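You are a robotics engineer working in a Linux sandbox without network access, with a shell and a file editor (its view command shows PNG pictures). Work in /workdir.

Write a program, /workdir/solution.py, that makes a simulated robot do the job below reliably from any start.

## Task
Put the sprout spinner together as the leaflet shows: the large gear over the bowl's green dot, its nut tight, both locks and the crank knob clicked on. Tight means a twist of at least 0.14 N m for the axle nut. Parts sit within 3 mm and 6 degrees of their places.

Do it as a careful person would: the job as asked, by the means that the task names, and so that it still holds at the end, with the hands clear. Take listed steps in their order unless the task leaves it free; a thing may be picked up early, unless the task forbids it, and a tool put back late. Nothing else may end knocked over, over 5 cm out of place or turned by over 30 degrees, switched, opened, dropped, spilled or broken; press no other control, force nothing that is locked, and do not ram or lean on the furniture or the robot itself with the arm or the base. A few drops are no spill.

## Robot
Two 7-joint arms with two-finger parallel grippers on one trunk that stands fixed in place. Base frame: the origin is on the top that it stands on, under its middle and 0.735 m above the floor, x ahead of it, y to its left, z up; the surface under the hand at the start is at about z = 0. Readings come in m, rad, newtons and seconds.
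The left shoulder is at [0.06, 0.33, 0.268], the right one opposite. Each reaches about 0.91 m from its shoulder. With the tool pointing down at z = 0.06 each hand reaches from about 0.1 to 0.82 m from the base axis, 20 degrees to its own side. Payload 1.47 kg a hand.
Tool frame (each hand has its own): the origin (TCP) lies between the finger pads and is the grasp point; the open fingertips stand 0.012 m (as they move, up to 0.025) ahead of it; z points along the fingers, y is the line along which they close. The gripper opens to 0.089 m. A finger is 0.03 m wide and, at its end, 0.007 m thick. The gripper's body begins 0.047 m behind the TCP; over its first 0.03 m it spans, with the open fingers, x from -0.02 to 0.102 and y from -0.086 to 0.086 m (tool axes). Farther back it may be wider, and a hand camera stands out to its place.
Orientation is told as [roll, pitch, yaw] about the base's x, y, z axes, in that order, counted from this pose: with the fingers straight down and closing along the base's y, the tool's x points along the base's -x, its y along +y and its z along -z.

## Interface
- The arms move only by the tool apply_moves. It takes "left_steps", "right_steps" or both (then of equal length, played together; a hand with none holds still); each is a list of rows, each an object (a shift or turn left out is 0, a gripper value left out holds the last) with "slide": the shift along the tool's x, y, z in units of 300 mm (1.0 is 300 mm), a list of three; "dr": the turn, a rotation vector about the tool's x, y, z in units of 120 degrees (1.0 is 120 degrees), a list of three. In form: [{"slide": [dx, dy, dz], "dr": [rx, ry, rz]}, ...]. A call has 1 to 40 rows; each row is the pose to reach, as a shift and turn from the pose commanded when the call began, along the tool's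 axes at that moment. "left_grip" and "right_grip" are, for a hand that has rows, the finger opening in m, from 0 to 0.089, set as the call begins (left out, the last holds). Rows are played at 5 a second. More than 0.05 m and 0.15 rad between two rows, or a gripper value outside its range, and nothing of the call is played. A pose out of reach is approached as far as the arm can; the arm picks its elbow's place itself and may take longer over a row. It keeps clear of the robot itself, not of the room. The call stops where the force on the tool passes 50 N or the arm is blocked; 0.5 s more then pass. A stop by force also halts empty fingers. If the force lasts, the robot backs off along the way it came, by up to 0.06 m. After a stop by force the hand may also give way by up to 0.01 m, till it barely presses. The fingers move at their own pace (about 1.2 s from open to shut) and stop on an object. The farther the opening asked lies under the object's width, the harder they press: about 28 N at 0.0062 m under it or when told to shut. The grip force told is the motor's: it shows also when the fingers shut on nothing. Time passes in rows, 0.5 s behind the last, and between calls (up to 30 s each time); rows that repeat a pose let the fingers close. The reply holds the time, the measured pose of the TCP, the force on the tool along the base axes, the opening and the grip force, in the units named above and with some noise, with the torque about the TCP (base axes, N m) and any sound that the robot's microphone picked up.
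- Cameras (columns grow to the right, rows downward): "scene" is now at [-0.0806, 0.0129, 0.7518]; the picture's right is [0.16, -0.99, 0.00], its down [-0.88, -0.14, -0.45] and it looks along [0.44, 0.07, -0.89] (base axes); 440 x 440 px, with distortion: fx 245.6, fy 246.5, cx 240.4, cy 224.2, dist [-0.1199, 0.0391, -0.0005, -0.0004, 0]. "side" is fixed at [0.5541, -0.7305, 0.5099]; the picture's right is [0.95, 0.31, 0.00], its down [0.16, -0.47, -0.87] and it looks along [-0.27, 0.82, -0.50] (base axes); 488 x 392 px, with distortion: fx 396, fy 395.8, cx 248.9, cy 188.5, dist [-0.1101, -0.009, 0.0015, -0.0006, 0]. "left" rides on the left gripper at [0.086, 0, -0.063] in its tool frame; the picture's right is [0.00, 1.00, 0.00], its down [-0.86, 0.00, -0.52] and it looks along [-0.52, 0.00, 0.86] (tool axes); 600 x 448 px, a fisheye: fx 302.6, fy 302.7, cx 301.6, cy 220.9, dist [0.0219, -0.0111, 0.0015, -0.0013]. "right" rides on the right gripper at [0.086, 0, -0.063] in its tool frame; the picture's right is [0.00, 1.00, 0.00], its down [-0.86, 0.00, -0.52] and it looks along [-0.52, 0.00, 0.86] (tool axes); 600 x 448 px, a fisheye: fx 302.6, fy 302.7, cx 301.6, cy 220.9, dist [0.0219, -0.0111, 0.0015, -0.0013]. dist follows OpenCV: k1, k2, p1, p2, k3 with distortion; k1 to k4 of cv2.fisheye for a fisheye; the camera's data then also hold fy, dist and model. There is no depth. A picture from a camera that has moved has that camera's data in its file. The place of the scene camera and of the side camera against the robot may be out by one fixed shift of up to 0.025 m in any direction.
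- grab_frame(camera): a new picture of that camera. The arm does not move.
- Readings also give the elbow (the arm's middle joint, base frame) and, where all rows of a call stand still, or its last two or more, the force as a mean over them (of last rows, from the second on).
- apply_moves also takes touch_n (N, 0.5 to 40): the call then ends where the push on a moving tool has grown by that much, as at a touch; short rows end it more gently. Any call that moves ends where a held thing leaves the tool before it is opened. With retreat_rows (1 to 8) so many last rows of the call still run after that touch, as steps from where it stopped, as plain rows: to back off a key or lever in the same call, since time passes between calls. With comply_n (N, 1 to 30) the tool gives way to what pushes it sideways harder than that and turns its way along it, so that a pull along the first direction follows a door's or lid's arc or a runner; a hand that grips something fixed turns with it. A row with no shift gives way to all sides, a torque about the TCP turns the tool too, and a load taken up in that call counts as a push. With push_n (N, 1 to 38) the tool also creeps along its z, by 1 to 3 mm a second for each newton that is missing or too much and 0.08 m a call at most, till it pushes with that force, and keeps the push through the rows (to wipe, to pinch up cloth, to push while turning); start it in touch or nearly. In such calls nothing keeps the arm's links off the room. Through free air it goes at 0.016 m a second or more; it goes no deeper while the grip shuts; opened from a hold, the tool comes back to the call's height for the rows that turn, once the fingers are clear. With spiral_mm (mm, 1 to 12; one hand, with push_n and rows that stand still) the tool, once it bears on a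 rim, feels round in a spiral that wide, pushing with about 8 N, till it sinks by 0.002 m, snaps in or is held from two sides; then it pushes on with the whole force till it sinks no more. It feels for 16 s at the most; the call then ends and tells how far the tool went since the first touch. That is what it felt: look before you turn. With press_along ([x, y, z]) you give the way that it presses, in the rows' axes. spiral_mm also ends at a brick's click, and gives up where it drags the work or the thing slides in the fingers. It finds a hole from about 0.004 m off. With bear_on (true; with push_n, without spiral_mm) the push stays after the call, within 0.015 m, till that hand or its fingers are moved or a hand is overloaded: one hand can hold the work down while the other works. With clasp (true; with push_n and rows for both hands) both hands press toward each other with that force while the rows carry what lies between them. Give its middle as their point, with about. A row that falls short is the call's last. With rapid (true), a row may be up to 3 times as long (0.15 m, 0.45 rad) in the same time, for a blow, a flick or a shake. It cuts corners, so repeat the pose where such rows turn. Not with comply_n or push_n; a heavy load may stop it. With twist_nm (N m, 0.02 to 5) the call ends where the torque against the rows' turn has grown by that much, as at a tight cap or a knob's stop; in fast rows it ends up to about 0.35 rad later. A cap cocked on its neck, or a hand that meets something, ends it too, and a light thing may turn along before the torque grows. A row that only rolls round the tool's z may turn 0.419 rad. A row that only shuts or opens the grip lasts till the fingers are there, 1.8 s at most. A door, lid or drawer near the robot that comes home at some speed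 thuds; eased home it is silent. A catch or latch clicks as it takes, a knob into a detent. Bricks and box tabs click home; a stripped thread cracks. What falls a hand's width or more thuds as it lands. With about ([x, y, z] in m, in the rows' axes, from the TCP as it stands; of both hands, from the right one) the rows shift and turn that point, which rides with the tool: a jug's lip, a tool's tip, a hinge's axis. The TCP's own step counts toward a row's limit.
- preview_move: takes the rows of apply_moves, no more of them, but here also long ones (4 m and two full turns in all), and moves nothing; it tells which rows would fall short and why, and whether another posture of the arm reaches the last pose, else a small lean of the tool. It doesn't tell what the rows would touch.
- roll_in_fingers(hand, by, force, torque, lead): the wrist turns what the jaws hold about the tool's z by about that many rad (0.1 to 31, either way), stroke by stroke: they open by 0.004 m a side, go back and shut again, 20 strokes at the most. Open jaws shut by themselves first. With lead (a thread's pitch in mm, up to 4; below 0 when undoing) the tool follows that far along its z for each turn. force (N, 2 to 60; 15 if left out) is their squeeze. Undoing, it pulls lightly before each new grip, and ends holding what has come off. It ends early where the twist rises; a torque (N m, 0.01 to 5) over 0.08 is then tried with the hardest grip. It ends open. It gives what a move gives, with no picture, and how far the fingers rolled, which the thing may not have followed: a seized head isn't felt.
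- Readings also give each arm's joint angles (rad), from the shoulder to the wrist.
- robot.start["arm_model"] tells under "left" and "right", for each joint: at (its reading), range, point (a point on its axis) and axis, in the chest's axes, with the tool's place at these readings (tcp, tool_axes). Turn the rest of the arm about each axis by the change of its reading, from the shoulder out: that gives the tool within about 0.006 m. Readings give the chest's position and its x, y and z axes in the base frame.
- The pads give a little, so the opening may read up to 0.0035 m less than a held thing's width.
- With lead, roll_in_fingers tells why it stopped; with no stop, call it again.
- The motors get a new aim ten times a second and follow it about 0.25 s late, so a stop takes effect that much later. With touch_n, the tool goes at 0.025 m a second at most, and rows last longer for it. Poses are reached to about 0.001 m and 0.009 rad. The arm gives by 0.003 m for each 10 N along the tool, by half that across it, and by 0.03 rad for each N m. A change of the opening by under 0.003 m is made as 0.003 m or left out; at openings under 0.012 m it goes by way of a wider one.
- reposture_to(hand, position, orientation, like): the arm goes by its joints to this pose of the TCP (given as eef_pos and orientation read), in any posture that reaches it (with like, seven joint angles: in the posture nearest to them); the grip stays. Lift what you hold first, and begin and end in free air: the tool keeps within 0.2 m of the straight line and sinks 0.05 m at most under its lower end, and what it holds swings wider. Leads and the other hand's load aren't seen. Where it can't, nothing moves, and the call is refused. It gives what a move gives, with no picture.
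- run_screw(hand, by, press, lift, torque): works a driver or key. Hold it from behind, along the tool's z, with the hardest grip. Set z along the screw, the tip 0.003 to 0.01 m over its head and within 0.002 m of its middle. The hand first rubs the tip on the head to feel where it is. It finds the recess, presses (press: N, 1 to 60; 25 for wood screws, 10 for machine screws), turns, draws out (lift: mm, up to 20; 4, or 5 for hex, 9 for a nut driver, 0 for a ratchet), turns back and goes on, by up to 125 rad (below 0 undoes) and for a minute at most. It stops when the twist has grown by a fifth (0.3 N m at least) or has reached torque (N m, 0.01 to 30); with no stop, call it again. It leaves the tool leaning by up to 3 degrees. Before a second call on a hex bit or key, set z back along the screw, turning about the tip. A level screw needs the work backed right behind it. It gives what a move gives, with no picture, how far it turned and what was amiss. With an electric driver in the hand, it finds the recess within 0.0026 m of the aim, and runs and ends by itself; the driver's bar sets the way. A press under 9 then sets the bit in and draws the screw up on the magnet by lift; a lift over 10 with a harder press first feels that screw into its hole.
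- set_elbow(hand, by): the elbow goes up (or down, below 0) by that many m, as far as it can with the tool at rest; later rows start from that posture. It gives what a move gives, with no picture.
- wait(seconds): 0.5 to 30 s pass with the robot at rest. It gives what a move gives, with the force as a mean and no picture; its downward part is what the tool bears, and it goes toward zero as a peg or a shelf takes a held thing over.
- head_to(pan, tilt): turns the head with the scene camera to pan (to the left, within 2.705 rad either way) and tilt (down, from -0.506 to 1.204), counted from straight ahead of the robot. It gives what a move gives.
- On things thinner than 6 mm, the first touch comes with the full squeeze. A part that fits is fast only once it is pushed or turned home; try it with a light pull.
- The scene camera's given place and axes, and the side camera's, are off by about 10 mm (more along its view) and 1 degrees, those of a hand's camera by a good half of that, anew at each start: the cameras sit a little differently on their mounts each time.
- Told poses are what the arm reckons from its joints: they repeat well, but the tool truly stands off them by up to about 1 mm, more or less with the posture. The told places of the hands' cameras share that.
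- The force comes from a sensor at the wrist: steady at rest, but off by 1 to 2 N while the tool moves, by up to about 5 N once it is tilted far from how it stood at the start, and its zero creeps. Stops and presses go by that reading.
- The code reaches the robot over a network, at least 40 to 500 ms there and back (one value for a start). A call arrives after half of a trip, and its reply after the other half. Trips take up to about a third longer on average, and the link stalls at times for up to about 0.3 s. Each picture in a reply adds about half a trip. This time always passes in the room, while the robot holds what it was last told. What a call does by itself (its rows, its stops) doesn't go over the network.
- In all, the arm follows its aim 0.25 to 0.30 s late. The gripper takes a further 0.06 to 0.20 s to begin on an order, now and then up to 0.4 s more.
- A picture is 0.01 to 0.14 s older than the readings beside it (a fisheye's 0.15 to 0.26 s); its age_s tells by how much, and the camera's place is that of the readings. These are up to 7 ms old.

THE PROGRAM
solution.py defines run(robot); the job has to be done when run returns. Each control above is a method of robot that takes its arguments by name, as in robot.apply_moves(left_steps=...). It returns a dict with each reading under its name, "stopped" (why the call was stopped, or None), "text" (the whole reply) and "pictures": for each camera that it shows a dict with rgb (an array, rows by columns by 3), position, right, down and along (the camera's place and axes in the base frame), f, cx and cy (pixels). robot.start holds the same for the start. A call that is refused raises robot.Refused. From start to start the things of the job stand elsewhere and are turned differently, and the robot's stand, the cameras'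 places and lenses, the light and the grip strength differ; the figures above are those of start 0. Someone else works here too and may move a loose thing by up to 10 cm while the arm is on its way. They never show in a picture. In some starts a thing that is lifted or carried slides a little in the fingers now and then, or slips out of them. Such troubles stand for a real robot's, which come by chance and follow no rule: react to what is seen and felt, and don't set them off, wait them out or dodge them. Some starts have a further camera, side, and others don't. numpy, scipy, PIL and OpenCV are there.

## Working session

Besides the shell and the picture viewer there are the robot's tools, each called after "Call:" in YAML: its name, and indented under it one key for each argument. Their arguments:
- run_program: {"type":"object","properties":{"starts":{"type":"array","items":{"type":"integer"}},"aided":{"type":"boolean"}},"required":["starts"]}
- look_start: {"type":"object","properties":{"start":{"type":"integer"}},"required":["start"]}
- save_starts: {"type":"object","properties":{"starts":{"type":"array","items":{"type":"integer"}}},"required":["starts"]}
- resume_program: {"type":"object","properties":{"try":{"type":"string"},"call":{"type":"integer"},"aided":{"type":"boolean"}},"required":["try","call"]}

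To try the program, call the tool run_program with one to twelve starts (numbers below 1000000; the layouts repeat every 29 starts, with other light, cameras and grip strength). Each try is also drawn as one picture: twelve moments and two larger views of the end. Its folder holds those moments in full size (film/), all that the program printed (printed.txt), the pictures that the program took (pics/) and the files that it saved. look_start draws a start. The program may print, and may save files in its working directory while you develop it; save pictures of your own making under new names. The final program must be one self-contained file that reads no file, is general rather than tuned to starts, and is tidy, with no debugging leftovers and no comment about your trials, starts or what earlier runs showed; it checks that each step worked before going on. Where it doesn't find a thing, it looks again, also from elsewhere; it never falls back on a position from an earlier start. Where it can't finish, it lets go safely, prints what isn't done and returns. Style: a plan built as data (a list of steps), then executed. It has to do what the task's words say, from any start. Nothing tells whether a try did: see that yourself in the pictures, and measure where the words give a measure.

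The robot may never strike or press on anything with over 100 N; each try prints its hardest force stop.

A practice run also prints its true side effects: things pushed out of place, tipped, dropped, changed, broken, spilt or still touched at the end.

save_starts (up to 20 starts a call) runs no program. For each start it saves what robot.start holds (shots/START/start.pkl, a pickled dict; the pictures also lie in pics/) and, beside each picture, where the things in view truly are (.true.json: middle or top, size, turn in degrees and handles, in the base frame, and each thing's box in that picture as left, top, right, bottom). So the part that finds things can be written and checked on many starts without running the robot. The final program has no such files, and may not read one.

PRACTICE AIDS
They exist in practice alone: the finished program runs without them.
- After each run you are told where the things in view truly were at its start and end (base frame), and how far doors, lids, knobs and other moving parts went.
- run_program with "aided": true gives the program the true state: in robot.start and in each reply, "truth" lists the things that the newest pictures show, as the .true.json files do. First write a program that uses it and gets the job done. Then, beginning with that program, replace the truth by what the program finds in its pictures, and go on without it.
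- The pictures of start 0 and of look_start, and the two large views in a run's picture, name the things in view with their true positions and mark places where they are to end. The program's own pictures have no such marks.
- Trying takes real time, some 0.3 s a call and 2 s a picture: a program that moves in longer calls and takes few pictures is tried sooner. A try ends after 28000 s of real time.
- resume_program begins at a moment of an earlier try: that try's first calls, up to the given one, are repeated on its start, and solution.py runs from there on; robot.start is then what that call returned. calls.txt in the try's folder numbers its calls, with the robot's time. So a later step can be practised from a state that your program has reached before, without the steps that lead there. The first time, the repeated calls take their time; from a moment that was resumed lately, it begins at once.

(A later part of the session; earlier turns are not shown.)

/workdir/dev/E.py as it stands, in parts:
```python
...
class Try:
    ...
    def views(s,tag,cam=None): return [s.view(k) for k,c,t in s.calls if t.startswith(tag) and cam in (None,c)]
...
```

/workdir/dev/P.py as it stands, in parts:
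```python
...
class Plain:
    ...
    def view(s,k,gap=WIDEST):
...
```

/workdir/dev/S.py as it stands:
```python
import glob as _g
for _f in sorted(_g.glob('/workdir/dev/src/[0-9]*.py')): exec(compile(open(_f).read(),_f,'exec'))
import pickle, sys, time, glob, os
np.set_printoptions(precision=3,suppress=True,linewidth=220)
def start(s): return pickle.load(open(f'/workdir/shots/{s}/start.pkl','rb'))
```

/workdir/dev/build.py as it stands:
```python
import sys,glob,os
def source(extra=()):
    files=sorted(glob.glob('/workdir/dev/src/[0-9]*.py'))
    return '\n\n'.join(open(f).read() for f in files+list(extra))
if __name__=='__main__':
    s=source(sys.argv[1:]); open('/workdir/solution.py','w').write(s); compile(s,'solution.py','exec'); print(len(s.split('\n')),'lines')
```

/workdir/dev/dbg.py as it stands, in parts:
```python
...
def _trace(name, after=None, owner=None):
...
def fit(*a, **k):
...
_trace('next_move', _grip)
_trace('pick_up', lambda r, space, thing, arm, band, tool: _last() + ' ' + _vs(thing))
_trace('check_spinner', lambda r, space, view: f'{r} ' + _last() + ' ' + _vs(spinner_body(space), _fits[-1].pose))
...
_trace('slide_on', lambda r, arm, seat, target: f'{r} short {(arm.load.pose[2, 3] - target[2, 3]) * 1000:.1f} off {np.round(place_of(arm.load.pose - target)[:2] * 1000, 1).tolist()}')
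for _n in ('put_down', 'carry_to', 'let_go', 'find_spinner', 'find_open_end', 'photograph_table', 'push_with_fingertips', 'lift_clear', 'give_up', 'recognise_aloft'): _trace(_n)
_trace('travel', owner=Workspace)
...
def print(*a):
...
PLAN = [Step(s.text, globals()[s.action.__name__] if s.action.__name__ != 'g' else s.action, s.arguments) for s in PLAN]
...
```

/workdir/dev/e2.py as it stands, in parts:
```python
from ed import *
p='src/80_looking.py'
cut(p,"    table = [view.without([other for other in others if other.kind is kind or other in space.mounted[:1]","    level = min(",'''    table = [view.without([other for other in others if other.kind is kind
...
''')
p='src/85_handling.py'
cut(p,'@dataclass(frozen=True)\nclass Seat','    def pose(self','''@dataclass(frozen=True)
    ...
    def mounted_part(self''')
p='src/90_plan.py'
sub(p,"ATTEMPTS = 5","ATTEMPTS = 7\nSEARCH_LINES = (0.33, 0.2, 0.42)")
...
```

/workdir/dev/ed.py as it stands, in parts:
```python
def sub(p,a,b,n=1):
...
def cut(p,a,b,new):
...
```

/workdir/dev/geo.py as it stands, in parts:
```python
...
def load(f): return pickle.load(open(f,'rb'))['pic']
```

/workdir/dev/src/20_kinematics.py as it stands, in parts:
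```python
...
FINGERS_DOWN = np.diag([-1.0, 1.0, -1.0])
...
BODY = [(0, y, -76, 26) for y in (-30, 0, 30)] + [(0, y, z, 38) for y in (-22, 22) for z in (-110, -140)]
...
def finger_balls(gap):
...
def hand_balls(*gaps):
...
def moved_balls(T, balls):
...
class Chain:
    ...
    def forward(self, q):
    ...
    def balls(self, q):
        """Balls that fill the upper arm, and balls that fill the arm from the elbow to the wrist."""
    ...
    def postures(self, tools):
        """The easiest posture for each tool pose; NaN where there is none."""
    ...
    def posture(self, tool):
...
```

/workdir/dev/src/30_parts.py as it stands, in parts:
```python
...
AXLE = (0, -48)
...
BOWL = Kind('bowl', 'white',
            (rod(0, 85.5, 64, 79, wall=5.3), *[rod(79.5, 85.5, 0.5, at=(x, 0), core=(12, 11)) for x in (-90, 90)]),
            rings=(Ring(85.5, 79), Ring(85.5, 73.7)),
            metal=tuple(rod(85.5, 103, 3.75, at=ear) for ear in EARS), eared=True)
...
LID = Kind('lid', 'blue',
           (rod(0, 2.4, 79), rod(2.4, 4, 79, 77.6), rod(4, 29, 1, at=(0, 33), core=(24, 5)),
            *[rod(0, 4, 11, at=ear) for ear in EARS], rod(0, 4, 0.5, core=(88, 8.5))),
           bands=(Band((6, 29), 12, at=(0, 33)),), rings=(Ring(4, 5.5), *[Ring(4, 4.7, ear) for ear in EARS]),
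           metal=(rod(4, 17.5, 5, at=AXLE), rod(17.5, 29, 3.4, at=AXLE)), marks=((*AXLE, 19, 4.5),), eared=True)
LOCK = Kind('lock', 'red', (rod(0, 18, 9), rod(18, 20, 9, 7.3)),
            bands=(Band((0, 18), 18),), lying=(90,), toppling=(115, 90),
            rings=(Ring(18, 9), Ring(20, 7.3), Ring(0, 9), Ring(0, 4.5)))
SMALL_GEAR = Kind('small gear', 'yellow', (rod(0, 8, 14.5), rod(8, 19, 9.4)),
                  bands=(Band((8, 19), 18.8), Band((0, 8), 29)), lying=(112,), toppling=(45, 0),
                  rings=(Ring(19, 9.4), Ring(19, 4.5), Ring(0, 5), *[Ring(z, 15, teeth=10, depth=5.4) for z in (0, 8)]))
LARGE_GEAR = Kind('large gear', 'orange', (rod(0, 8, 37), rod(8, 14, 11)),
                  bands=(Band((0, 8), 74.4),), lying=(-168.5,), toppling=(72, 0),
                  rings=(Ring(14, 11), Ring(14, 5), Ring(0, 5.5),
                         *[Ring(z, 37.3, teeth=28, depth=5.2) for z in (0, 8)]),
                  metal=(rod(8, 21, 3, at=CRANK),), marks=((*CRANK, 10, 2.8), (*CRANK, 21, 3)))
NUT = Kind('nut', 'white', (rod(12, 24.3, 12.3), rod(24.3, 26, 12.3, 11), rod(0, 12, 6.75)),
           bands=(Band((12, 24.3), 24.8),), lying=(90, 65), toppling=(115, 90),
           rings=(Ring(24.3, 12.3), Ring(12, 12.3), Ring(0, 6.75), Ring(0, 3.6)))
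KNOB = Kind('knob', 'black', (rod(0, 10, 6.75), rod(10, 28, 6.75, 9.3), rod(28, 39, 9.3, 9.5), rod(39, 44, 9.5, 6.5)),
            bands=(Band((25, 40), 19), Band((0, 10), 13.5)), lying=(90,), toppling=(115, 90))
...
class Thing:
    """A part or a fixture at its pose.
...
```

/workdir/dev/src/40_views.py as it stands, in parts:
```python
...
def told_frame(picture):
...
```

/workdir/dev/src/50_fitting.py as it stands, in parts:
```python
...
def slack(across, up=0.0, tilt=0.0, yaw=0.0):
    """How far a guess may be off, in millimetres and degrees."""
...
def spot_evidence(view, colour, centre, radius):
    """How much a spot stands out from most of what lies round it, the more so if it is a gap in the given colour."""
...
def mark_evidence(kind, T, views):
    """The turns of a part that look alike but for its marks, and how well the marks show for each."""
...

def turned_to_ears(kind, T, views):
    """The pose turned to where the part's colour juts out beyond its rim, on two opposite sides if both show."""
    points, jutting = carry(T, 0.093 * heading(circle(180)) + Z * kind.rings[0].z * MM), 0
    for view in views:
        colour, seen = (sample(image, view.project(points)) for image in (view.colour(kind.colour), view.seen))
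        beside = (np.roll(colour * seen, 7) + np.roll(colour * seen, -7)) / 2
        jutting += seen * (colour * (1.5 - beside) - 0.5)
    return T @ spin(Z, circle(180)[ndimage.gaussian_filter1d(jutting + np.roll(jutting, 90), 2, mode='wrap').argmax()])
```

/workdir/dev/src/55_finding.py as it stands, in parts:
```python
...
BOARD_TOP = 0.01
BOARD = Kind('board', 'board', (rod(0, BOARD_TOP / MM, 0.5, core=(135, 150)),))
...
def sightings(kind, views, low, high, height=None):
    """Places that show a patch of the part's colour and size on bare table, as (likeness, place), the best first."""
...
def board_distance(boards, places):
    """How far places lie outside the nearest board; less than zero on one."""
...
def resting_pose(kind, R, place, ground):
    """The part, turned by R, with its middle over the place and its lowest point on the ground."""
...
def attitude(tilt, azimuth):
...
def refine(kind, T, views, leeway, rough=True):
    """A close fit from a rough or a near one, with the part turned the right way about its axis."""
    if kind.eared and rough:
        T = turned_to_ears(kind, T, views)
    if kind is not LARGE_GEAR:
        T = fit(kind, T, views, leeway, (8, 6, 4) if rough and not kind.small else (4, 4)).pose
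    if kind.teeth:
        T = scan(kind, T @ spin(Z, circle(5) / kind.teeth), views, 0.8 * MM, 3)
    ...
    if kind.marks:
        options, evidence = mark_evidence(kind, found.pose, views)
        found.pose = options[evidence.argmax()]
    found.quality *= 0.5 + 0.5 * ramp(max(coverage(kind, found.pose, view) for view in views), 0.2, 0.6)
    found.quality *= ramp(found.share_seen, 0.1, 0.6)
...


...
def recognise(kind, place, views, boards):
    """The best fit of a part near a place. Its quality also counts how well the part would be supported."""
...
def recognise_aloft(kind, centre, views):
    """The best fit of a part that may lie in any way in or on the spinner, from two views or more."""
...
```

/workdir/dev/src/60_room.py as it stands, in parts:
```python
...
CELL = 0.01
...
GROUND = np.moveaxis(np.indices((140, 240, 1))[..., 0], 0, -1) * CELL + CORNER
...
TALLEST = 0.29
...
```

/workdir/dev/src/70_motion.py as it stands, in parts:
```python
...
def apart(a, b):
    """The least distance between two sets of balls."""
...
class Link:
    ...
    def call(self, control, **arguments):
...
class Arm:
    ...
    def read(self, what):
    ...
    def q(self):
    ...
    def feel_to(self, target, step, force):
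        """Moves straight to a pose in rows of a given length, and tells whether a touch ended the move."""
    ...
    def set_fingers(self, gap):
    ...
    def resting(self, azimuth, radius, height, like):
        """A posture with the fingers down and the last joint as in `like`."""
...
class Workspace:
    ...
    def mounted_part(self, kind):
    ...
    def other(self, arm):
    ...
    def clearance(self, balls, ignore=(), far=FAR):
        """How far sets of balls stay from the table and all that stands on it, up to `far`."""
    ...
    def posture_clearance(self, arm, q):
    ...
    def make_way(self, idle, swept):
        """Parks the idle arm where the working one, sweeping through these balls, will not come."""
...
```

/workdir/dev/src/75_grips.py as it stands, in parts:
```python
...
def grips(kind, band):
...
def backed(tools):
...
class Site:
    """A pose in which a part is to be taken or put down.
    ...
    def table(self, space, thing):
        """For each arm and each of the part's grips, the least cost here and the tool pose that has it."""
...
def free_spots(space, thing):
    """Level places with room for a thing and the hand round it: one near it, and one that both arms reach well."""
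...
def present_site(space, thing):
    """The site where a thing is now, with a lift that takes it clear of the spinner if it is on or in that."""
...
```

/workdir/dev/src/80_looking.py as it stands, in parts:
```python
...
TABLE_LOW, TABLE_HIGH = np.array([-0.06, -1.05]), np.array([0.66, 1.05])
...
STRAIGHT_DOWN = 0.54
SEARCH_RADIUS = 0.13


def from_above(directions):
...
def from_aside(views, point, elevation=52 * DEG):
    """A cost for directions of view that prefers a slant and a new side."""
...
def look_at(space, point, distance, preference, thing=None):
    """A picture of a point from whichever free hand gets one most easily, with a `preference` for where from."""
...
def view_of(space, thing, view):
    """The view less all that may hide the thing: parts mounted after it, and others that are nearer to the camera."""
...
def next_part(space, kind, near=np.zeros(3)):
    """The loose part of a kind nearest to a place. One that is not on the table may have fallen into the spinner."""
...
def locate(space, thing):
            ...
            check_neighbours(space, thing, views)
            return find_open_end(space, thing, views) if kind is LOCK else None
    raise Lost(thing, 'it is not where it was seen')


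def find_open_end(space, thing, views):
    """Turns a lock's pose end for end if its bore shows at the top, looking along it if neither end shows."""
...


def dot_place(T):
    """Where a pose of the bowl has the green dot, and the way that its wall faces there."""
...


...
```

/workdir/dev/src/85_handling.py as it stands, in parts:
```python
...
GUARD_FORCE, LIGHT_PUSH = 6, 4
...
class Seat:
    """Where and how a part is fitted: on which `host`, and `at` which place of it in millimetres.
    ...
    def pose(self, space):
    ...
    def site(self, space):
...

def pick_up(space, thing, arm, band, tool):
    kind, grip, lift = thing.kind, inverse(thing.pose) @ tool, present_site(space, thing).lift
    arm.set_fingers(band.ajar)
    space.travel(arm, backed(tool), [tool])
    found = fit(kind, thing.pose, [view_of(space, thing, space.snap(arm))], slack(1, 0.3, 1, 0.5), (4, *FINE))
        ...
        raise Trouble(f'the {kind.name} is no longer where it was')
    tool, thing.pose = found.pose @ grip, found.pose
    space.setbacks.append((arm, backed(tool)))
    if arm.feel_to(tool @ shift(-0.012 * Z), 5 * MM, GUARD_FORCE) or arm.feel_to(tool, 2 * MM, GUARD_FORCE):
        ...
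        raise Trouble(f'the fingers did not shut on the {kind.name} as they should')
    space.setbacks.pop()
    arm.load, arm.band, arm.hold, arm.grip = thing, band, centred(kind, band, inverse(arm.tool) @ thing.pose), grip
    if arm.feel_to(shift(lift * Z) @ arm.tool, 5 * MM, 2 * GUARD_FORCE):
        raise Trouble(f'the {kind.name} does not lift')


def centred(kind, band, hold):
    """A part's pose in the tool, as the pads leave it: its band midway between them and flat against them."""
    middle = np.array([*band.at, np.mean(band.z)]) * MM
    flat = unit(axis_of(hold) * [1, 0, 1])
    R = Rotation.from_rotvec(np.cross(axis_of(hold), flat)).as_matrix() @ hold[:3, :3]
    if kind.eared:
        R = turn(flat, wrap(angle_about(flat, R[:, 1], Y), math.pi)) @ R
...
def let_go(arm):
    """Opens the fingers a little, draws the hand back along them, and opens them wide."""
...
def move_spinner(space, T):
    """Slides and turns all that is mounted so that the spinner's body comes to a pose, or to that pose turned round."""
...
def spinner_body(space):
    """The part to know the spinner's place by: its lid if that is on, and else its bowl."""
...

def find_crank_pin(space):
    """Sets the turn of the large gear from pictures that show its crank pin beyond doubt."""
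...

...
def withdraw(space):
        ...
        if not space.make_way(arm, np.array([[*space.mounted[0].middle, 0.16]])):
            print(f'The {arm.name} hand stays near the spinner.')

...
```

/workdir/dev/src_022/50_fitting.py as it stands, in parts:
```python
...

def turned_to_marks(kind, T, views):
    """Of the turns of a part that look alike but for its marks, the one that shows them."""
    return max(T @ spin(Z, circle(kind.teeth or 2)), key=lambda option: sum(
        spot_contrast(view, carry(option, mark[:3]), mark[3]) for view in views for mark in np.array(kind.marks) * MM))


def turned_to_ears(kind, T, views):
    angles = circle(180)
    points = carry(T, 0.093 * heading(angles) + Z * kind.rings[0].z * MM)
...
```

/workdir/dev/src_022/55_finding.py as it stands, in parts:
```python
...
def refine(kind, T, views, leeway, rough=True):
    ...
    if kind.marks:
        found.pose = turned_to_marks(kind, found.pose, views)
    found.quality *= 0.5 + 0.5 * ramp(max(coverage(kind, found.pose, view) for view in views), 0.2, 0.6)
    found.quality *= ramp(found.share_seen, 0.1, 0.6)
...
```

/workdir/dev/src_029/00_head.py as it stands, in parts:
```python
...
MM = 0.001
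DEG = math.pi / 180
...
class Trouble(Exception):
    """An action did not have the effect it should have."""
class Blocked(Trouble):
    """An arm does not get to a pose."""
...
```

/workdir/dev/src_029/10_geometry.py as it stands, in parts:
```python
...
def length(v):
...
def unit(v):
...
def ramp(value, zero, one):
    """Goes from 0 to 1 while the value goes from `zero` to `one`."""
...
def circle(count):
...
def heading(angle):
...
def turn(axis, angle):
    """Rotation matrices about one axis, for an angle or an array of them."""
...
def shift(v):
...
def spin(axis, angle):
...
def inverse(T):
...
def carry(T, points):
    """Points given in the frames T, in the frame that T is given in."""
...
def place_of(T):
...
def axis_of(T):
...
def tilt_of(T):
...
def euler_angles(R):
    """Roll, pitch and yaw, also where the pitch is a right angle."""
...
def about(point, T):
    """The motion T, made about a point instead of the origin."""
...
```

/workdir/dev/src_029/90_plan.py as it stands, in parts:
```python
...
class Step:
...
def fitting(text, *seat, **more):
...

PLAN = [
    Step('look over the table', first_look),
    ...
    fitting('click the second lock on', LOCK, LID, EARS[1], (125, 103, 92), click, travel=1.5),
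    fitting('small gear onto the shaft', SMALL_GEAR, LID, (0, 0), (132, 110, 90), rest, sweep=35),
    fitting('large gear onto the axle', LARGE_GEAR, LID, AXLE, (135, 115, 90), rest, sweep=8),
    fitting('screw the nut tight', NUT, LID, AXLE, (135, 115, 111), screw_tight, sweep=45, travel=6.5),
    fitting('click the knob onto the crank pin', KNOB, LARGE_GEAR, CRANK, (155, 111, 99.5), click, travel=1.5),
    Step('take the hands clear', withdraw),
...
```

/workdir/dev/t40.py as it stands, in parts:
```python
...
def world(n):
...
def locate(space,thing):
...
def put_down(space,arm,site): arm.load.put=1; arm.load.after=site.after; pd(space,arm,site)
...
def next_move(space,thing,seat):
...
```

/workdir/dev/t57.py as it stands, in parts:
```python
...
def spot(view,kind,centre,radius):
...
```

```bash
cd /workdir/dev; cat > e1.py <<'EOF'
from ed import sub,cut
sub('src/50_fitting.py','''def turned_to_ears(''','''def turned_to_marks(kind, T, views):
    """The pose turned to where its marks show best or, if they are underneath, to where they have most room."""
    options, evidence = mark_evidence(kind, T, views)
    heights = carry(options, np.array(kind.marks[0][:3]) * MM)[:, 2]
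    return options[(evidence if T[2, 2] > 0 else heights).argmax()]


def turned_to_ears(''')
sub('src/55_finding.py','''        options, evidence = mark_evidence(kind, found.pose, views)
        found.pose = options[evidence.argmax()]
''','''        found.pose = turned_to_marks(kind, found.pose, views)
''')
s=open('src/55_finding.py').read()
s+='''

def turned_over(kind, T):
    """The pose with the part end for end in about the same outline, which is that of its teeth if it has any."""
    middle = Z * np.mean(kind.solids[0].z) * MM if kind.teeth else kind.middle
    return T @ about(middle, spin(X, math.pi))


def pin_evidence(kind, T, views):
    """Above zero where the crank pin shows if the pose has it on top, and does not if the pose has it underneath."""
    *foot, radius = np.array(kind.marks[0]) * MM
    spots = carry((T if T[2, 2] > 0 else turned_over(kind, T)) @ spin(Z, circle(kind.teeth)), foot)
    evidence = [sum(spot_evidence(view, kind.colour, spot, radius) for view in views) for spot in spots]
    return np.sign(T[2, 2]) * ((max(evidence) - np.median(evidence)) / 0.42 - 1)
'''
open('src/55_finding.py','w').write(s)
sub('src/80_looking.py',"return find_open_end(space, thing, views) if kind is LOCK else None","return tell_ends_apart(space, thing, views) if kind in END_TESTS else None")
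cut('src/80_looking.py','def find_open_end','def dot_place','''def tell_ends_apart(space, thing, views):
    """Turns a part's pose end for end if its ends show the other way round, looking along it while in doubt."""
    kind = thing.kind
    for _ in range(3):
        showing = [view_of(space, thing, view) for view in views]
        evidence = END_TESTS[kind](kind, thing.pose, showing)
        if evidence < -0.4:
            over = turned_over(kind, thing.pose)
            thing.pose = turned_to_marks(kind, over, showing) if kind.marks else over
        if abs(evidence) > 0.4:
            return
        axis, fresh = axis_of(thing.pose), from_aside(views, thing.middle, 40 * DEG)
        views.append(look_at(space, thing.middle, 0.15, lambda d: fresh(d) + 8 * (1 - abs(d @ axis)), thing))
    raise Trouble(f'the ends of the {kind.name} cannot be told apart')


''')
sub('src/80_looking.py',"SEARCH_RADIUS = 0.13\n","SEARCH_RADIUS = 0.13\nEND_TESTS = {LOCK: hole_evidence, LARGE_GEAR: pin_evidence}\n")
sub('dbg.py',"'find_open_end'","'tell_ends_apart'")
EOF
python e1.py; cat > t124.py <<'EOF'
import sys; sys.argv=sys.argv[:1]+[]; __name__='x'
exec(open('/workdir/dev/t40.py').read())
m,w=world(4)
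seats=[s.arguments[0] for s in PLAN if s.action is mount]
def setup(x,y,yaw):
    w.parts=[Thing(BOWL,pose(turn(Z,yaw*DEG),[x,y,0]))]; w.mounted=list(w.parts); out=[]
    for seat in seats:
        th=Thing(seat.kind,shift([0,0,-1.]))
        c=seat.site(w).table(w,th)[0]+np.concatenate([grips(seat.kind,b)[1] for b in seat.kind.bands]); out.append(c.min())
        t=Thing(seat.kind,seat.pose(w)); w.parts.append(t); w.mounted.append(t)
    return np.array(out)
w.room.heights[:]=0; w.room.heights[GROUND[...,0]>.53]=.29; w.room.field=(ndimage.distance_transform_edt(w.room.heights[...,None]<=np.arange(0,TALLEST+.2,CELL))-.5)*CELL; w.boards=[]
t0=time.time()
for w.failures in (0,4):
  print('failures',w.failures)
  for x in (.17,.2,.23,.26,.43):
    row=[]
    for y in (-.3,-.25,-.2,-.14,-.07,0,.1,.2,.3):
        if min(math.hypot(x-.06,abs(y)-.33),math.hypot(x,y))<.15: row.append('-'); continue
        c=setup(x,y,-90); row.append(''.join(s.kind.name[0] if s.kind.name[:2]!='lo' else 'o' for s,k in zip(seats,c) if not np.isfinite(k)) or f'{c.max():.0f}')
    print(x,' '.join(f'{r:>7}' for r in row),f'{time.time()-t0:.0f}s',flush=True)
EOF
timeout 570 python t124.py
```

```text
failures 0
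0.17       -       -       n       4       3       n       3       n       - 27s
0.2       -       n       4       4       2       3       3       4       - 42s
0.23       n       n       4       3       2       2       3       4       n 62s
0.26       n       4       3       2       2       2       2       3       n 83s
0.43       2       2       2       2       2       2       2       2       2 102s
failures 4
0.17       -       -       n       4       2       n       3       n       - 114s
0.2       -       n       4       3       2       3       3       4       - 131s
0.23       n       5       4       3       2       2       3       4       n 153s
0.26       n       4       3       2       2       2       2       3       n 174s
0.43       2       2       2       2       2       2       2       2       2 193s
```

```bash
cd /workdir/dev; cat > t125.py <<'EOF'
src=open('/workdir/dev/t124.py').read(); exec(src[:src.index('t0=time')])
print([np.round([a.chain.low,a.chain.high],2) for a in w.arms][1])
for x,y in ((.203,-.208),(.26,.3),(.17,0)):
  setup(x,y,-86); w.failures=0
  w.parts=w.parts[:-2]; w.mounted=w.mounted[:-2]
  site=seats[-2].site(w); th=Thing(NUT,shift([0,0,-1.])); band=NUT.bands[0]
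  G_,c=grips(NUT,band); g=[T for T in G_ if T[2,2]<-.999 and length(T[:2,3])<.003][0]
  tools=site.pose@spin(Z,circle(12))@g
  print((x,y),'tcp',tools[0,:3,3])
  for arm in w.arms:
    print(arm.name)
    for up in (0,.065):
      T=shift(up*Z)@tools; q=arm.chain.postures(T); ok=np.isfinite(q).all(1)
      if not ok.any(): print('  no posture',up); continue
      qq=np.where(ok[:,None],q,q[ok][0]); (inner,outer),tool=arm.chain.balls(qq),arm.chain.forward(qq)
      hand,fingers=moved_balls(tool,hand_balls(band.ajar)[::2]),moved_balls(tool,finger_balls(band.ajar)); other=w.other(arm).chain; sh=np.r_[other.column,[[*other.shoulder,.08]]]
      print('  up',up,'q',q[ok][0].round(2),'ok',ok*1)
      for n,v in dict(room=w.clearance(outer,[]),outer_sh=apart(outer,sh),hand_sh=apart(hand,sh),hand_col=apart(hand,arm.chain.column),hand_inner=apart(hand,inner),keep=apart(fingers,w.keep_out)+.01,handroom=w.clearance(moved_balls(tool,np.array(BODY)*MM),[])).items():
        if v.min()<.012: print('    ',n,(v*1000).round().astype(int))
EOF
python t125.py; grep -h -A3 "roll_i" ../runs/029_start128/log.txt | cut -c1-420 | head -5
```

```text
[[-3.05 -2.02 -3.05 -0.05 -3.05  0.   -3.05]
 [ 3.05  2.06  3.05  3.16  3.05  3.11  3.05]]
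(0.203, -0.208) tcp [ 0.155 -0.211  0.143]
left
  up 0 q [ 1.4   0.35  0.    1.84  0.    0.95 -2.72] ok [0 1 1 1 1 1 1 1 1 1 1 1]
     room [-2 -2 -2 -2 -2 -2 -2 -2 -2 -2 -2 -2]
     hand_sh [ 14  14  13  15 -22 -24   7  14  13  19  11  11]
  up 0.065 q [ 1.4   0.28  0.    1.74  0.    1.12 -2.72] ok [0 1 1 1 1 1 1 1 1 1 1 1]
     room [-3 -3 -3 -3 -3 -3 -3 -3 -3 -3 -3 -3]
     hand_sh [ 12  12  17  12 -26 -29   4  12  17  26  20  20]
right
  no posture 0
  up 0.065 q [ 0.9  -1.31  0.    2.93 -0.    1.52 -0.74] ok [1 1 1 1 1 0 1 1 1 1 1 1]
     hand_col [47 34 39 34 -4 47 27 34 39 49 42 42]
     hand_inner [45 32 37 12 -6 45 25 32 37 47 40 40]
(0.26, 0.3) tcp [0.212 0.297 0.143]
left
  no posture 0
  up 0.065 q [ 0.22 -1.29  0.    2.93  0.    1.51  1.86] ok [1 1 1 1 1 1 1 1 1 1 1 1]
     hand_col [44 31 -3 -1 35 37 44 54 45 46 48 37]
     hand_inner [42 29 -5 -3 15 35 42 52 43 44 46 35]
right
  up 0 q [ 1.33  0.68  0.    1.32  0.    1.14 -0.31] ok [1 1 1 1 1 0 1 1 1 1 1 1]
     room [2 2 2 2 2 2 2 2 2 2 2 2]
     hand_sh [ 17  12 -21 -19  16  17  17  24  14  15  23  17]
  up 0.065 q [ 1.33  0.65  0.    1.19  0.    1.3  -0.31] ok [1 1 1 1 1 0 1 1 1 1 1 1]
     room [5 5 5 5 5 5 5 5 5 5 5 5]
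     hand_sh [ 22   9 -25 -23  13  22  22  32  23  24  26  15]
(0.17, 0) tcp [ 0.122 -0.003  0.143]
left
  up 0 q [ 1.39 -0.32  0.    2.63  0.    0.83 -2.73] ok [0 1 1 1 1 1 1 1 1 1 1 1]
     room [10 10 10 10 10 10 10 10 10 10 10 10]
     handroom [ 23  23  -1 -14  14  23  23  23  23  23  23  23]
  up 0.065 q [ 1.39 -0.43  0.    2.51  0.    1.05 -2.73] ok [0 1 1 1 1 1 1 1 1 1 1 1]
     room [2 2 2 2 1 1 1 1 1 2 2 2]
     handroom [ 15  15 -10 -23   5  15  15  15  15  15  15  15]
right
  up 0 q [ 1.38 -0.34  0.    2.65  0.    0.84 -0.26] ok [1 1 1 1 1 1 1 1 1 1 1 1]
     handroom [ 23  23  -1 -14  14  23  23  23  23  23  23  23]
  up 0.065 q [ 1.38 -0.45  0.    2.53  0.    1.06 -0.26] ok [1 1 1 1 1 1 1 1 1 1 1 1]
     room [5 5 5 5 5 5 5 5 5 5 5 5]
     handroom [ 15  15  -9 -22   5  15  15  15  15  15  15  15]
  #347 t=686.5 w=1269 roll_i {'hand': 'left', 'by': 25, 'lead': 1.0, 'torque': 0.19} p[242.8, 311.2, 141.7] F[-0.1, 0.1, 0.0] M[-0.02, 0.0, -0.01] gap 36.0 q[0.98, -1.49, -0.82, 2.99, -0.82, 1.6, -3.06] fingers rolled: 18.326 strokes: 7
  #348 t=747.4 w=1469 roll_i {'hand': 'left', 'by': 25, 'lead': 1.0, 'torque': 0.19} p[243.3, 311.6, 140.0] F[-0.4, 0.1, 0.2] M[0.0, -0.04, -0.02] gap 36.3 q[0.98, -1.53, -0.84, 2.99, -0.84, 1.62, -3.06] fingers rolled: 15.708 strokes: 6
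  #349 t=781.4 w=1582 roll_i {'hand': 'left', 'by': 25, 'lead': 1.0, 'torque': 0.19} p[242.8, 312.2, 139.1] F[-0.5, 0.0, 0.0] M[0.0, -0.07, -0.02] gap 37.2 q[0.38, -1.15, -0.33, 3.06, -0.32, 1.22, -0.93] fingers rolled: 3.211 strokes: 4 stopped: the twist at the wrist rose to the torque asked for
> let_go left
  #350 t=782.7 w=1583 apply_ {'left_steps': 1, 'left_grip': 0.0492} p[242.8, 312.2, 139.0] F[-0.4, 0.1, -0.1] M[0.0, -0.04, -0.02] gap 49.2 q[0.38, -1.15, -0.33, 3.06, -0.32, 1.22, -0.93]
```

View /workdir/runs/030_start148/film.png

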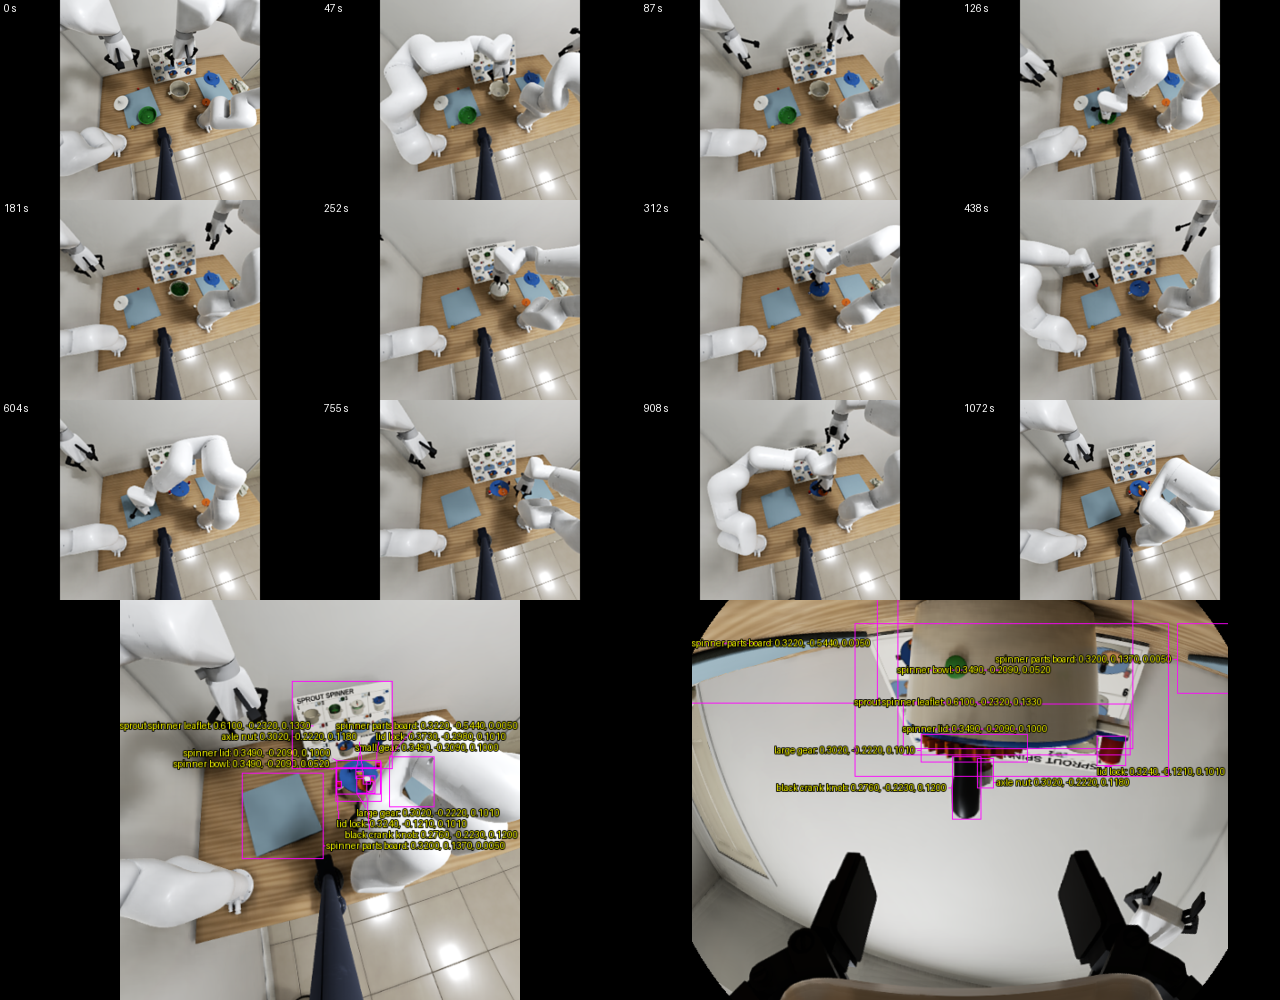

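```bash
cd /workdir; tail -12 runs/030_start148/calls.txt; tail -8 runs/030_start142/calls.txt; cat dev/mock.py
```

```text
415 1046.8 s grab_frame
416 1048.4 s apply_moves
417 1051.1 s apply_moves
418 1053.7 s apply_moves
419 1055.9 s apply_moves
420 1058.0 s apply_moves
421 1060.1 s apply_moves
422 1062.2 s apply_moves
423 1064.3 s apply_moves
424 1066.3 s apply_moves
425 1070.0 s apply_moves
426 1071.9 s apply_moves
404 873.7 s apply_moves
405 877.0 s reposture_to
406 878.0 s reposture_to
407 878.0 s grab_frame
408 880.9 s reposture_to
409 880.9 s grab_frame
410 887.2 s reposture_to
411 889.5 s reposture_to
"""Kinematic stand-in for the robot: plays rows with a nominal-posture IK, returns the start pictures."""
import numpy as np, pickle
class Refused(Exception): pass
class Mock:
    Refused=Refused
    def __init__(s,G,st):
        s.G=G; s.start=st; s.r={k:v for k,v in st.items() if k not in('pictures','arm_model')}; s.t=0
        s.c={h:G['Chain'](st['arm_model'][h],st['chest position'],st['chest axes']) for h in('left','right')}
        s.lens={h:np.linalg.inv(s.tool(h))@G['told_frame'](st['pictures'][h]) for h in s.c}
    def tool(s,h):
        G=s.G; return G['pose'](G['Rotation'].from_euler('xyz',s.r[h+'_orientation']).as_matrix()@G['FINGERS_DOWN'],s.r[h+'_eef_pos'])
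    def preview_move(s,**k): return {'text':'every row is in reach'}
    def apply_moves(s,**k):
        G=s.G; s.r=dict(s.r)
        for h in s.c:
            if h+'_steps' not in k: continue
            T0=s.tool(h); q=np.array(s.r[h+'_joint angles']); last=np.zeros(6); rows=k[h+'_steps']; assert 1<=len(rows)<=40
            for row in rows:
                v=np.r_[np.array(row['slide'])*.3,np.array(row['dr'])*np.radians(120)]
                if np.linalg.norm((v-last)[:3])>.05 or np.linalg.norm((v-last)[3:])>.15: raise Refused(f'row too long {v-last}')
                last=v; T=T0@G['twist'](v); q2=s.c[h].posture(T); q=q if q2 is None else q2
            s.r[h+'_joint angles']=q.tolist(); s.r[h+'_eef_pos']=T[:3,3].tolist(); s.r[h+'_orientation']=G['Rotation'].from_matrix(T[:3,:3]@G['FINGERS_DOWN']).as_euler('xyz').tolist()
            if h+'_grip' in k: s.r[h+'_finger_gap']=k[h+'_grip']
            s.r['time']+=len(rows)*.2+.7
        s.r['text']=''; return s.r
    def reposture_to(s,hand,position,orientation,like):
        s.r=dict(s.r); h=hand; s.r['time']+=abs(np.array(like)-s.r[h+'_joint angles']).max()/.8+.5
        s.r[h+'_joint angles']=like; s.r[h+'_eef_pos']=position; s.r[h+'_orientation']=orientation; s.r['text']=''; return s.r
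    def grab_frame(s,camera):
        p=dict(s.start['pictures'][camera]); return {'pictures':{camera:p},'truth':s.start.get('truth')}
```

```bash
cd /workdir/dev; cat > t126.py <<'EOF'
src=open('/workdir/dev/t124.py').read(); exec(src[:src.index('t0=time')].replace('world(4)','world(3)').replace("w.room.heights[:]=0;","0 and 0;").replace("w.room.heights[GROUND[...,0]>.53]=.29;",""))
import json
setup(.349,-.209,-74)
p=json.load(open('/workdir/runs/030_start148/pics/415_right.json')); arm=w.arms[1]
tool=told_frame(p)@inverse(arm.lens); print(tool.round(3))
knob=w.mounted[-1]; knob.pose[:2,3]=.276,-.223
tool=backed(shift(-.056*Z)@tool); q=arm.chain.posture(tool); print(q,w.posture_clearance(arm,q[None]))
def put(arm,q):
    T=arm.chain.forward(q); w.link.call('reposture_to',hand=arm.name,position=place_of(T).tolist(),orientation=euler_angles(T[:3,:3]@FINGERS_DOWN),like=q.tolist())
put(w.arms[0],w.arms[0].resting(-.3,.42,.36,np.zeros(7)))
for dq in (0,.15,-.15,.3,-.3):
    qq=q+np.array([0,0,dq,0,0,0,0]); put(arm,qq); t0=time.time()
    print(dq,w.posture_clearance(arm,qq[None]),w.make_way(arm,np.array([[*w.mounted[0].middle,.16]])),arm.q,time.time()-t0)
EOF
python t126.py
```

```text
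Traceback (most recent call last):
  File "/workdir/dev/t126.py", line 4, in <module>
    p=json.load(open('/workdir/runs/030_start148/pics/415_right.json')); arm=w.arms[1]
                ~~~~^^^^^^^^^^^^^^^^^^^^^^^^^^^^^^^^^^^^^^^^^^^^^^^^^^
FileNotFoundError: [Errno 2] No such file or directory: '/workdir/runs/030_start148/pics/415_right.json'
```

```bash
cd /workdir/dev; f=$(ls ../runs/030_start148/pics/*right.json | tail -1); echo $f; sed -i "s#/workdir/runs/030_start148/pics/415_right.json#$(realpath $f)#" t126.py; python t126.py
```

```text
../runs/030_start148/pics/470_right.json
[[ 0.008  0.239  0.971  0.259]
 [-0.003  0.971 -0.239 -0.22 ]
 [-1.    -0.001  0.009  0.188]
 [ 0.     0.     0.     1.   ]]
[ 2.097  0.216  0.     2.871 -0.804  1.618 -0.04 ] [0.003]
0 [0.003] False [ 2.097  0.216  0.     2.871 -0.804  1.618 -0.04 ] 4.088078260421753
0.15 [-0.001] True [ 0.524 -0.194  0.     1.87   0.     1.465 -0.04 ] 3.6085147857666016
-0.15 [0.004] True [ 0.524 -0.306  0.     1.373  0.     2.076 -0.04 ] 1.420470952987671
0.3 [-0.005] True [ 0.524 -0.306  0.     1.373  0.     2.076 -0.04 ] 1.6726434230804443
-0.3 [0.004] True [ 0.524 -0.306  0.     1.373  0.     2.076 -0.04 ] 0.4731936454772949
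```

```bash
cd /workdir/dev; cat > e1.py <<'EOF'
from ed import sub,cut
f='src/85_handling.py'
sub(f,"""            print(f'The {arm.name} hand stays near the spinner.')""","""            raise Blocked(f'the {arm.name} hand finds no way from the spinner')""")
sub(f,'''def pick_up(space, thing, arm, band, tool):
    kind, grip, lift = thing.kind, inverse(thing.pose) @ tool, present_site(space, thing).lift
    arm.set_fingers(band.ajar)
''','''def take_hold(space, thing, arm, band, tool):
    """Shuts a hand on a thing, at about the planned tool pose, and gives the thing's pose as a last look shows it."""
    kind, grip = thing.kind, inverse(thing.pose) @ tool
    arm.set_fingers(band.ajar)
''')
sub(f,'''    tool, thing.pose = found.pose @ grip, found.pose
''','''    tool = found.pose @ grip
''')
sub(f,'''    space.setbacks.pop()
    arm.load, arm.band, arm.hold, arm.grip = thing, band, centred(kind, band, inverse(arm.tool) @ thing.pose), grip
    if arm.feel_to(shift(lift * Z) @ arm.tool, 5 * MM, 2 * GUARD_FORCE):
        raise Trouble(f'the {kind.name} does not lift')
''','''    space.setbacks.pop()
    return found.pose


def pick_up(space, thing, arm, band, tool):
    grip, lift = inverse(thing.pose) @ tool, present_site(space, thing).lift
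    thing.pose = take_hold(space, thing, arm, band, tool)
    arm.load, arm.band, arm.grip = thing, band, grip
    arm.hold = centred(thing.kind, band, inverse(arm.tool) @ thing.pose)
    if arm.feel_to(shift(lift * Z) @ arm.tool, 5 * MM, 2 * GUARD_FORCE):
        raise Trouble(f'the {thing.kind.name} does not lift')
''')
sub(f,'''def find_crank_pin(space):''','''def seat_cost(space, seat, way=np.zeros(3)):
    """The least cost of working at a seat if the spinner stood some way off, and then a little nearer to the robot."""
    body = spinner_body(space).pose
    move_spinner(space, shift(way - 0.01 * X) @ body)
    cost = seat.site(space).table(space, Thing(seat.kind, pose()))[0].min()
    move_spinner(space, body)
    return cost


def shortest_slide(space, seat):
    """The shortest way over free table that takes the spinner to where a hand gets at a seat."""
    ways = np.arange(0.015, 0.1, 0.015)[:, None, None] * heading(circle(12))
    bowls = moved_balls(shift(ways + (BOARD_TOP + MM) * Z) @ space.mounted_part(BOWL).pose, BOWL.skin)
    free = np.minimum.accumulate(space.clearance(bowls, space.mounted)) > 4 * MM
    for ring, open_ways in zip(ways, free):
        costs = np.array([seat_cost(space, seat, way) for way in ring[open_ways]])
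        if np.isfinite(costs).any():
            return ring[open_ways][costs.argmin()]
    raise Trouble(f'there is no place near by where a hand gets at the seat of the {seat.kind.name}')


def bring_within_reach(space, seat):
    """Slides the spinner by the lid's handle if it stands where no hand gets at a seat."""
    if np.isfinite(seat_cost(space, seat)):
        return
    find_spinner(space)
    lid, way = space.mounted_part(LID), shortest_slide(space, seat)
    arm, band, tool, _ = next_move(space, lid, Site(shift(way) @ lid.pose))
    take_hold(space, lid, arm, band, tool)
    start = arm.tool
    arm.feel_to(shift(way + 3 * MM * unit(way)) @ start, 2 * MM, 2 * GUARD_FORCE)
    move_spinner(space, shift(place_of(arm.tool - start)) @ lid.pose)
    let_go(arm)
    find_spinner(space)
    if not np.isfinite(seat_cost(space, seat)):
        raise Trouble('the spinner has not slid far enough')


def find_crank_pin(space):''')
f='src/90_plan.py'
sub(f,'''PLAN = [''','''NUT_SEAT = Seat(NUT, LID, AXLE, (135, 115, 111), screw_tight, sweep=45, travel=6.5)
PLAN = [''')
sub(f,'''    fitting('small gear''','''    Step('slide the spinner out if it stands too close for turning the nut', bring_within_reach, (NUT_SEAT,)),
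    fitting('small gear''')
sub(f,'''    fitting('screw the nut tight', NUT, LID, AXLE, (135, 115, 111), screw_tight, sweep=45, travel=6.5),
''','''    Step('screw the nut tight', mount, (NUT_SEAT,)),
''')
sub('dbg.py',"_trace('pick_up',","_trace('shortest_slide', lambda r, space, seat: f'{np.round(r * 1000).tolist()}')\n_trace('take_hold')\n_trace('pick_up',")
EOF
python e1.py; cat > t127.py <<'EOF'
import sys; sys.argv=sys.argv[:1]+[]; __name__='x'
exec(open('/workdir/dev/t40.py').read())
def find_spinner(space): pass
ss=shortest_slide
def shortest_slide(space,seat):
    r=ss(space,seat); OUT.append(f'way {(r*1000).round()}'); return r
seats=[s.arguments[0] for s in PLAN if s.action is mount]
for n,x,y in ((4,.203,-.208),(4,.22,-.26),(4,.294,-.213),(3,.25,-.24),(0,.18,.03),(0,.17,.1),(5,.25,-.2),(5,.2,-.13)):
    m,w=world(n); OUT=[]; b=w.mounted[0]; b.pose=pose(turn(Z,-86*DEG),[x,y,0]); w.parts=[t for t in w.parts if t.kind in (BOWL,NUT,KNOB,SMALL_GEAR,LARGE_GEAR) and (t is b or length((t.middle-b.middle)[:2])>.11)]
    for seat in seats[:5]:
        t=Thing(seat.kind,seat.pose(w)); w.parts.append(t); w.mounted.append(t)
    t0=time.time()
    try: bring_within_reach(w,NUT_SEAT)
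    except Trouble as e: OUT.append(f'!!{e}')
    print(n,x,y,'board dist',board_distance(w.boards,np.array([x,y,0])).round(3),OUT,place_of(b.pose),f'{time.time()-t0:.0f}s',flush=True)
EOF
timeout 570 python t127.py
```

```text
4 0.203 -0.208 board dist 0.14 ['way [ 8. 13.  0.]', 'lid:l a-0 u0 d11 t0'] [ 0.212 -0.192  0.   ] 4s
4 0.22 -0.26 board dist 0.098 ['way [39. 22.  0.]', 'lid:l a15 u0 d7 t15'] [ 0.262 -0.236  0.   ] 1s
4 0.294 -0.213 board dist 0.148 [] [ 0.294 -0.213  0.   ] 0s
3 0.25 -0.24 board dist 0.168 [] [ 0.25 -0.24  0.  ] 0s
0 0.18 0.03 board dist 0.1 ['way [26. 15.  0.]', 'lid:r a-0 u0 d11 t0'] [0.209 0.046 0.   ] 0s
0 0.17 0.1 board dist 0.165 [] [0.17 0.1  0.  ] 0s
5 0.25 -0.2 board dist 0.18 [] [ 0.25 -0.2   0.  ] 0s
5 0.2 -0.13 board dist 0.111 [] [ 0.2  -0.13  0.  ] 0s
```

```bash
cd /workdir/dev; cat > e1.py <<'EOF'
from ed import sub,cut
f='src/85_handling.py'
cut(f,'def shortest_slide','def bring_within_reach','''def best_slide(space, seat):
    """A short way over free table that takes the spinner to where a hand gets at a seat."""
    ways = np.linspace(0.02, 0.1, 5)[:, None, None] * heading(circle(12))
    bowls = moved_balls(shift(ways + (BOARD_TOP + MM) * Z) @ space.mounted_part(BOWL).pose, BOWL.skin)
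    ways = ways[np.minimum.accumulate(space.clearance(bowls, space.mounted)) > 4 * MM]
    costs = np.array([seat_cost(space, seat, way) for way in ways]) + 20 * ramp(length(ways), 0.04, 0.1)
    if not np.isfinite(costs).any():
        raise Trouble(f'there is no place near by where a hand gets at the seat of the {seat.kind.name}')
    return ways[costs.argmin()]


''')
sub(f,'shortest_slide','best_slide'); sub('dbg.py','shortest_slide','best_slide'); sub('t127.py','shortest_slide','best_slide',0)
EOF
python e1.py; timeout 570 python t127.py; cat > t128.py <<'EOF'
from P import *
r=Plain('030_150',pose())
boards=[Thing(BOARD,pose(turn(Z,a*DEG),[x,y,0])) for x,y,a in ((.338,.116,-92),(.34,-.52,-90))]
for ks in ((387,),(387,389),(543,),(543,548),(435,437),(445,447),(465,470),(369,373)):
    vs=[r.view(k) for k in ks]
    if ks[0] in (387,543): f=recognise(LARGE_GEAR,sightings(LARGE_GEAR,vs,TABLE_LOW,TABLE_HIGH,0.014)[0][1],vs,boards)
    else: f=recognise_aloft(LARGE_GEAR,np.array([.335,-.175,.05]),vs)
    e=pin_evidence(LARGE_GEAR,f.pose,vs); T=turned_to_marks(LARGE_GEAR,turned_over(LARGE_GEAR,f.pose),vs) if e<0 else f.pose
    print(ks,f'q {f.quality:.2f} tilt {tilt_of(f.pose)/DEG:.0f} ev {e:.2f} -> tilt {tilt_of(T)/DEG:.0f} bottom {Thing(LARGE_GEAR,T).bottom*1000:.1f} q {fit(LARGE_GEAR,T,vs,slack(.5,.5),(2,2)).quality:.2f}')
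EOF
python t128.py
```

```text
4 0.203 -0.208 board dist 0.14 ['way [20. 35.  0.]', 'lid:l a-0 u0 d11 t0'] [ 0.224 -0.171  0.   ] 5s
4 0.22 -0.26 board dist 0.098 ['way [35. 20.  0.]', 'lid:l a15 u0 d7 t15'] [ 0.257 -0.238  0.   ] 2s
4 0.294 -0.213 board dist 0.148 [] [ 0.294 -0.213  0.   ] 0s
3 0.25 -0.24 board dist 0.168 [] [ 0.25 -0.24  0.  ] 0s
0 0.18 0.03 board dist 0.1 ['way [35. 20.  0.]', 'lid:r a-0 u0 d11 t0'] [0.217 0.052 0.   ] 1s
0 0.17 0.1 board dist 0.165 [] [0.17 0.1  0.  ] 0s
5 0.25 -0.2 board dist 0.18 [] [ 0.25 -0.2   0.  ] 0s
5 0.2 -0.13 board dist 0.111 [] [ 0.2  -0.13  0.  ] 0s
(387,) q 0.67 tilt 168 ev 0.55 -> tilt 168 bottom -0.0 q 0.69
(387, 389) q 0.66 tilt 168 ev 0.56 -> tilt 168 bottom -0.0 q 0.67
(543,) q 0.55 tilt 168 ev 0.83 -> tilt 168 bottom 8.5 q 0.69
(543, 548) q 0.54 tilt 168 ev 0.86 -> tilt 168 bottom 8.2 q 0.71
(435, 437) q 0.37 tilt 4 ev -0.79 -> tilt 176 bottom 91.0 q 0.48
(445, 447) q 0.33 tilt 3 ev -0.79 -> tilt 177 bottom 81.7 q 0.37
(465, 470) q 0.62 tilt 10 ev -0.78 -> tilt 170 bottom 90.5 q 0.73
(369, 373) q 0.55 tilt 3 ev 5.20 -> tilt 3 bottom 86.6 q 0.56
```

```bash
cd /workdir/dev; cat > capsize.py <<'EOF'
def capsize(space):
    thing = next_part(space, LARGE_GEAR); locate(space, thing)
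    if thing.pose[2, 2] < 0: return
    sites = [Site(resting_pose(LARGE_GEAR, attitude(tilt * DEG, az), spot * [1, 1, 0], spot[2])) for spot in free_spots(space, thing) for az in circle(8) for tilt in (115,)]
    here = present_site(space, thing).table(space, thing)[0] + grips(LARGE_GEAR, LARGE_GEAR.bands[0])[1]
    costs = [(here + s.table(space, thing)[0]).min() for s in sites]
    if not np.isfinite(min(costs)): return print('no capsize')
    arm, band, tool, site = next_move(space, thing, sites[np.argmin(costs)])
    pick_up(space, thing, arm, band, tool); put_down(space, arm, site); thing.fallen = True
PLAN.insert(next(i for i, s in enumerate(PLAN) if s.text.startswith('large gear')), Step('capsize', capsize))
EOF
cat > t129.py <<'EOF'
import sys; a=sys.argv[1:]; sys.argv=sys.argv[:1]+[]; __name__='x'
exec(open('/workdir/dev/t40.py').read()); exec(open('/workdir/dev/capsize.py').read())
for n in map(int,a):
    m,w=world(n); OUT=[]; capsize(w); print(n,OUT,tilt_of(next_part(w,LARGE_GEAR).pose)/DEG,flush=True)
EOF
timeout 500 python t129.py 0 3 5 7; rm -rf src_030; cp -r src src_030; python build.py /workdir/dev/capsize.py /workdir/dev/rec.py /workdir/dev/dbg.py
```

```text
no capsize
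0 [] 0.0
no capsize
3 [] 14.0181919880901
no capsize
5 [] 9.040771279292981
no capsize
7 [] 11.032616463552472
2642 lines
```

```bash
cd /workdir/dev; sed -i 's/for tilt in (115,)/for tilt in (95, 100)/' capsize.py; timeout 500 python t129.py 0 3 5 7; FLIP=1 timeout 400 python t40.py 0 3 | tr '|' '\n' | grep -E "large|!!"
```

```text
0 ['large:r a-37 u13 d1 t38'] 95.0
3 ['large:r a-45 u13 d1 t32'] 95.00000000000001
no capsize
5 [] 9.040771279292981
7 ['large:r a-38 u13 d1 t26'] 95.00000000000001
 large:l a-173 u-1 d6 t4 RELAY169 [13s] 
 large:r a135 u10 d5 t34 RELAY72 [11s] 
 large:r a-0 u0 d1 t0 
 !!no grip on the small gear leads to its seat 
 !!no grip on the small gear leads to its seat 
 !!no grip on the small gear leads to its seat 
 !!no grip on the small gear leads to its seat 
 !!no grip on the small gear leads to its seat setbacks 0/workdir/dev/src/70_motion.py:42: UserWarning: Gimbal lock detected. Setting third angle to zero since it is not possible to uniquely determine all angles.
  reply = getattr(self.robot, control)(**arguments)
```

```bash
cd /workdir/dev; python build.py /workdir/dev/capsize.py /workdir/dev/rec.py /workdir/dev/dbg.py
```

```text
2642 lines
```

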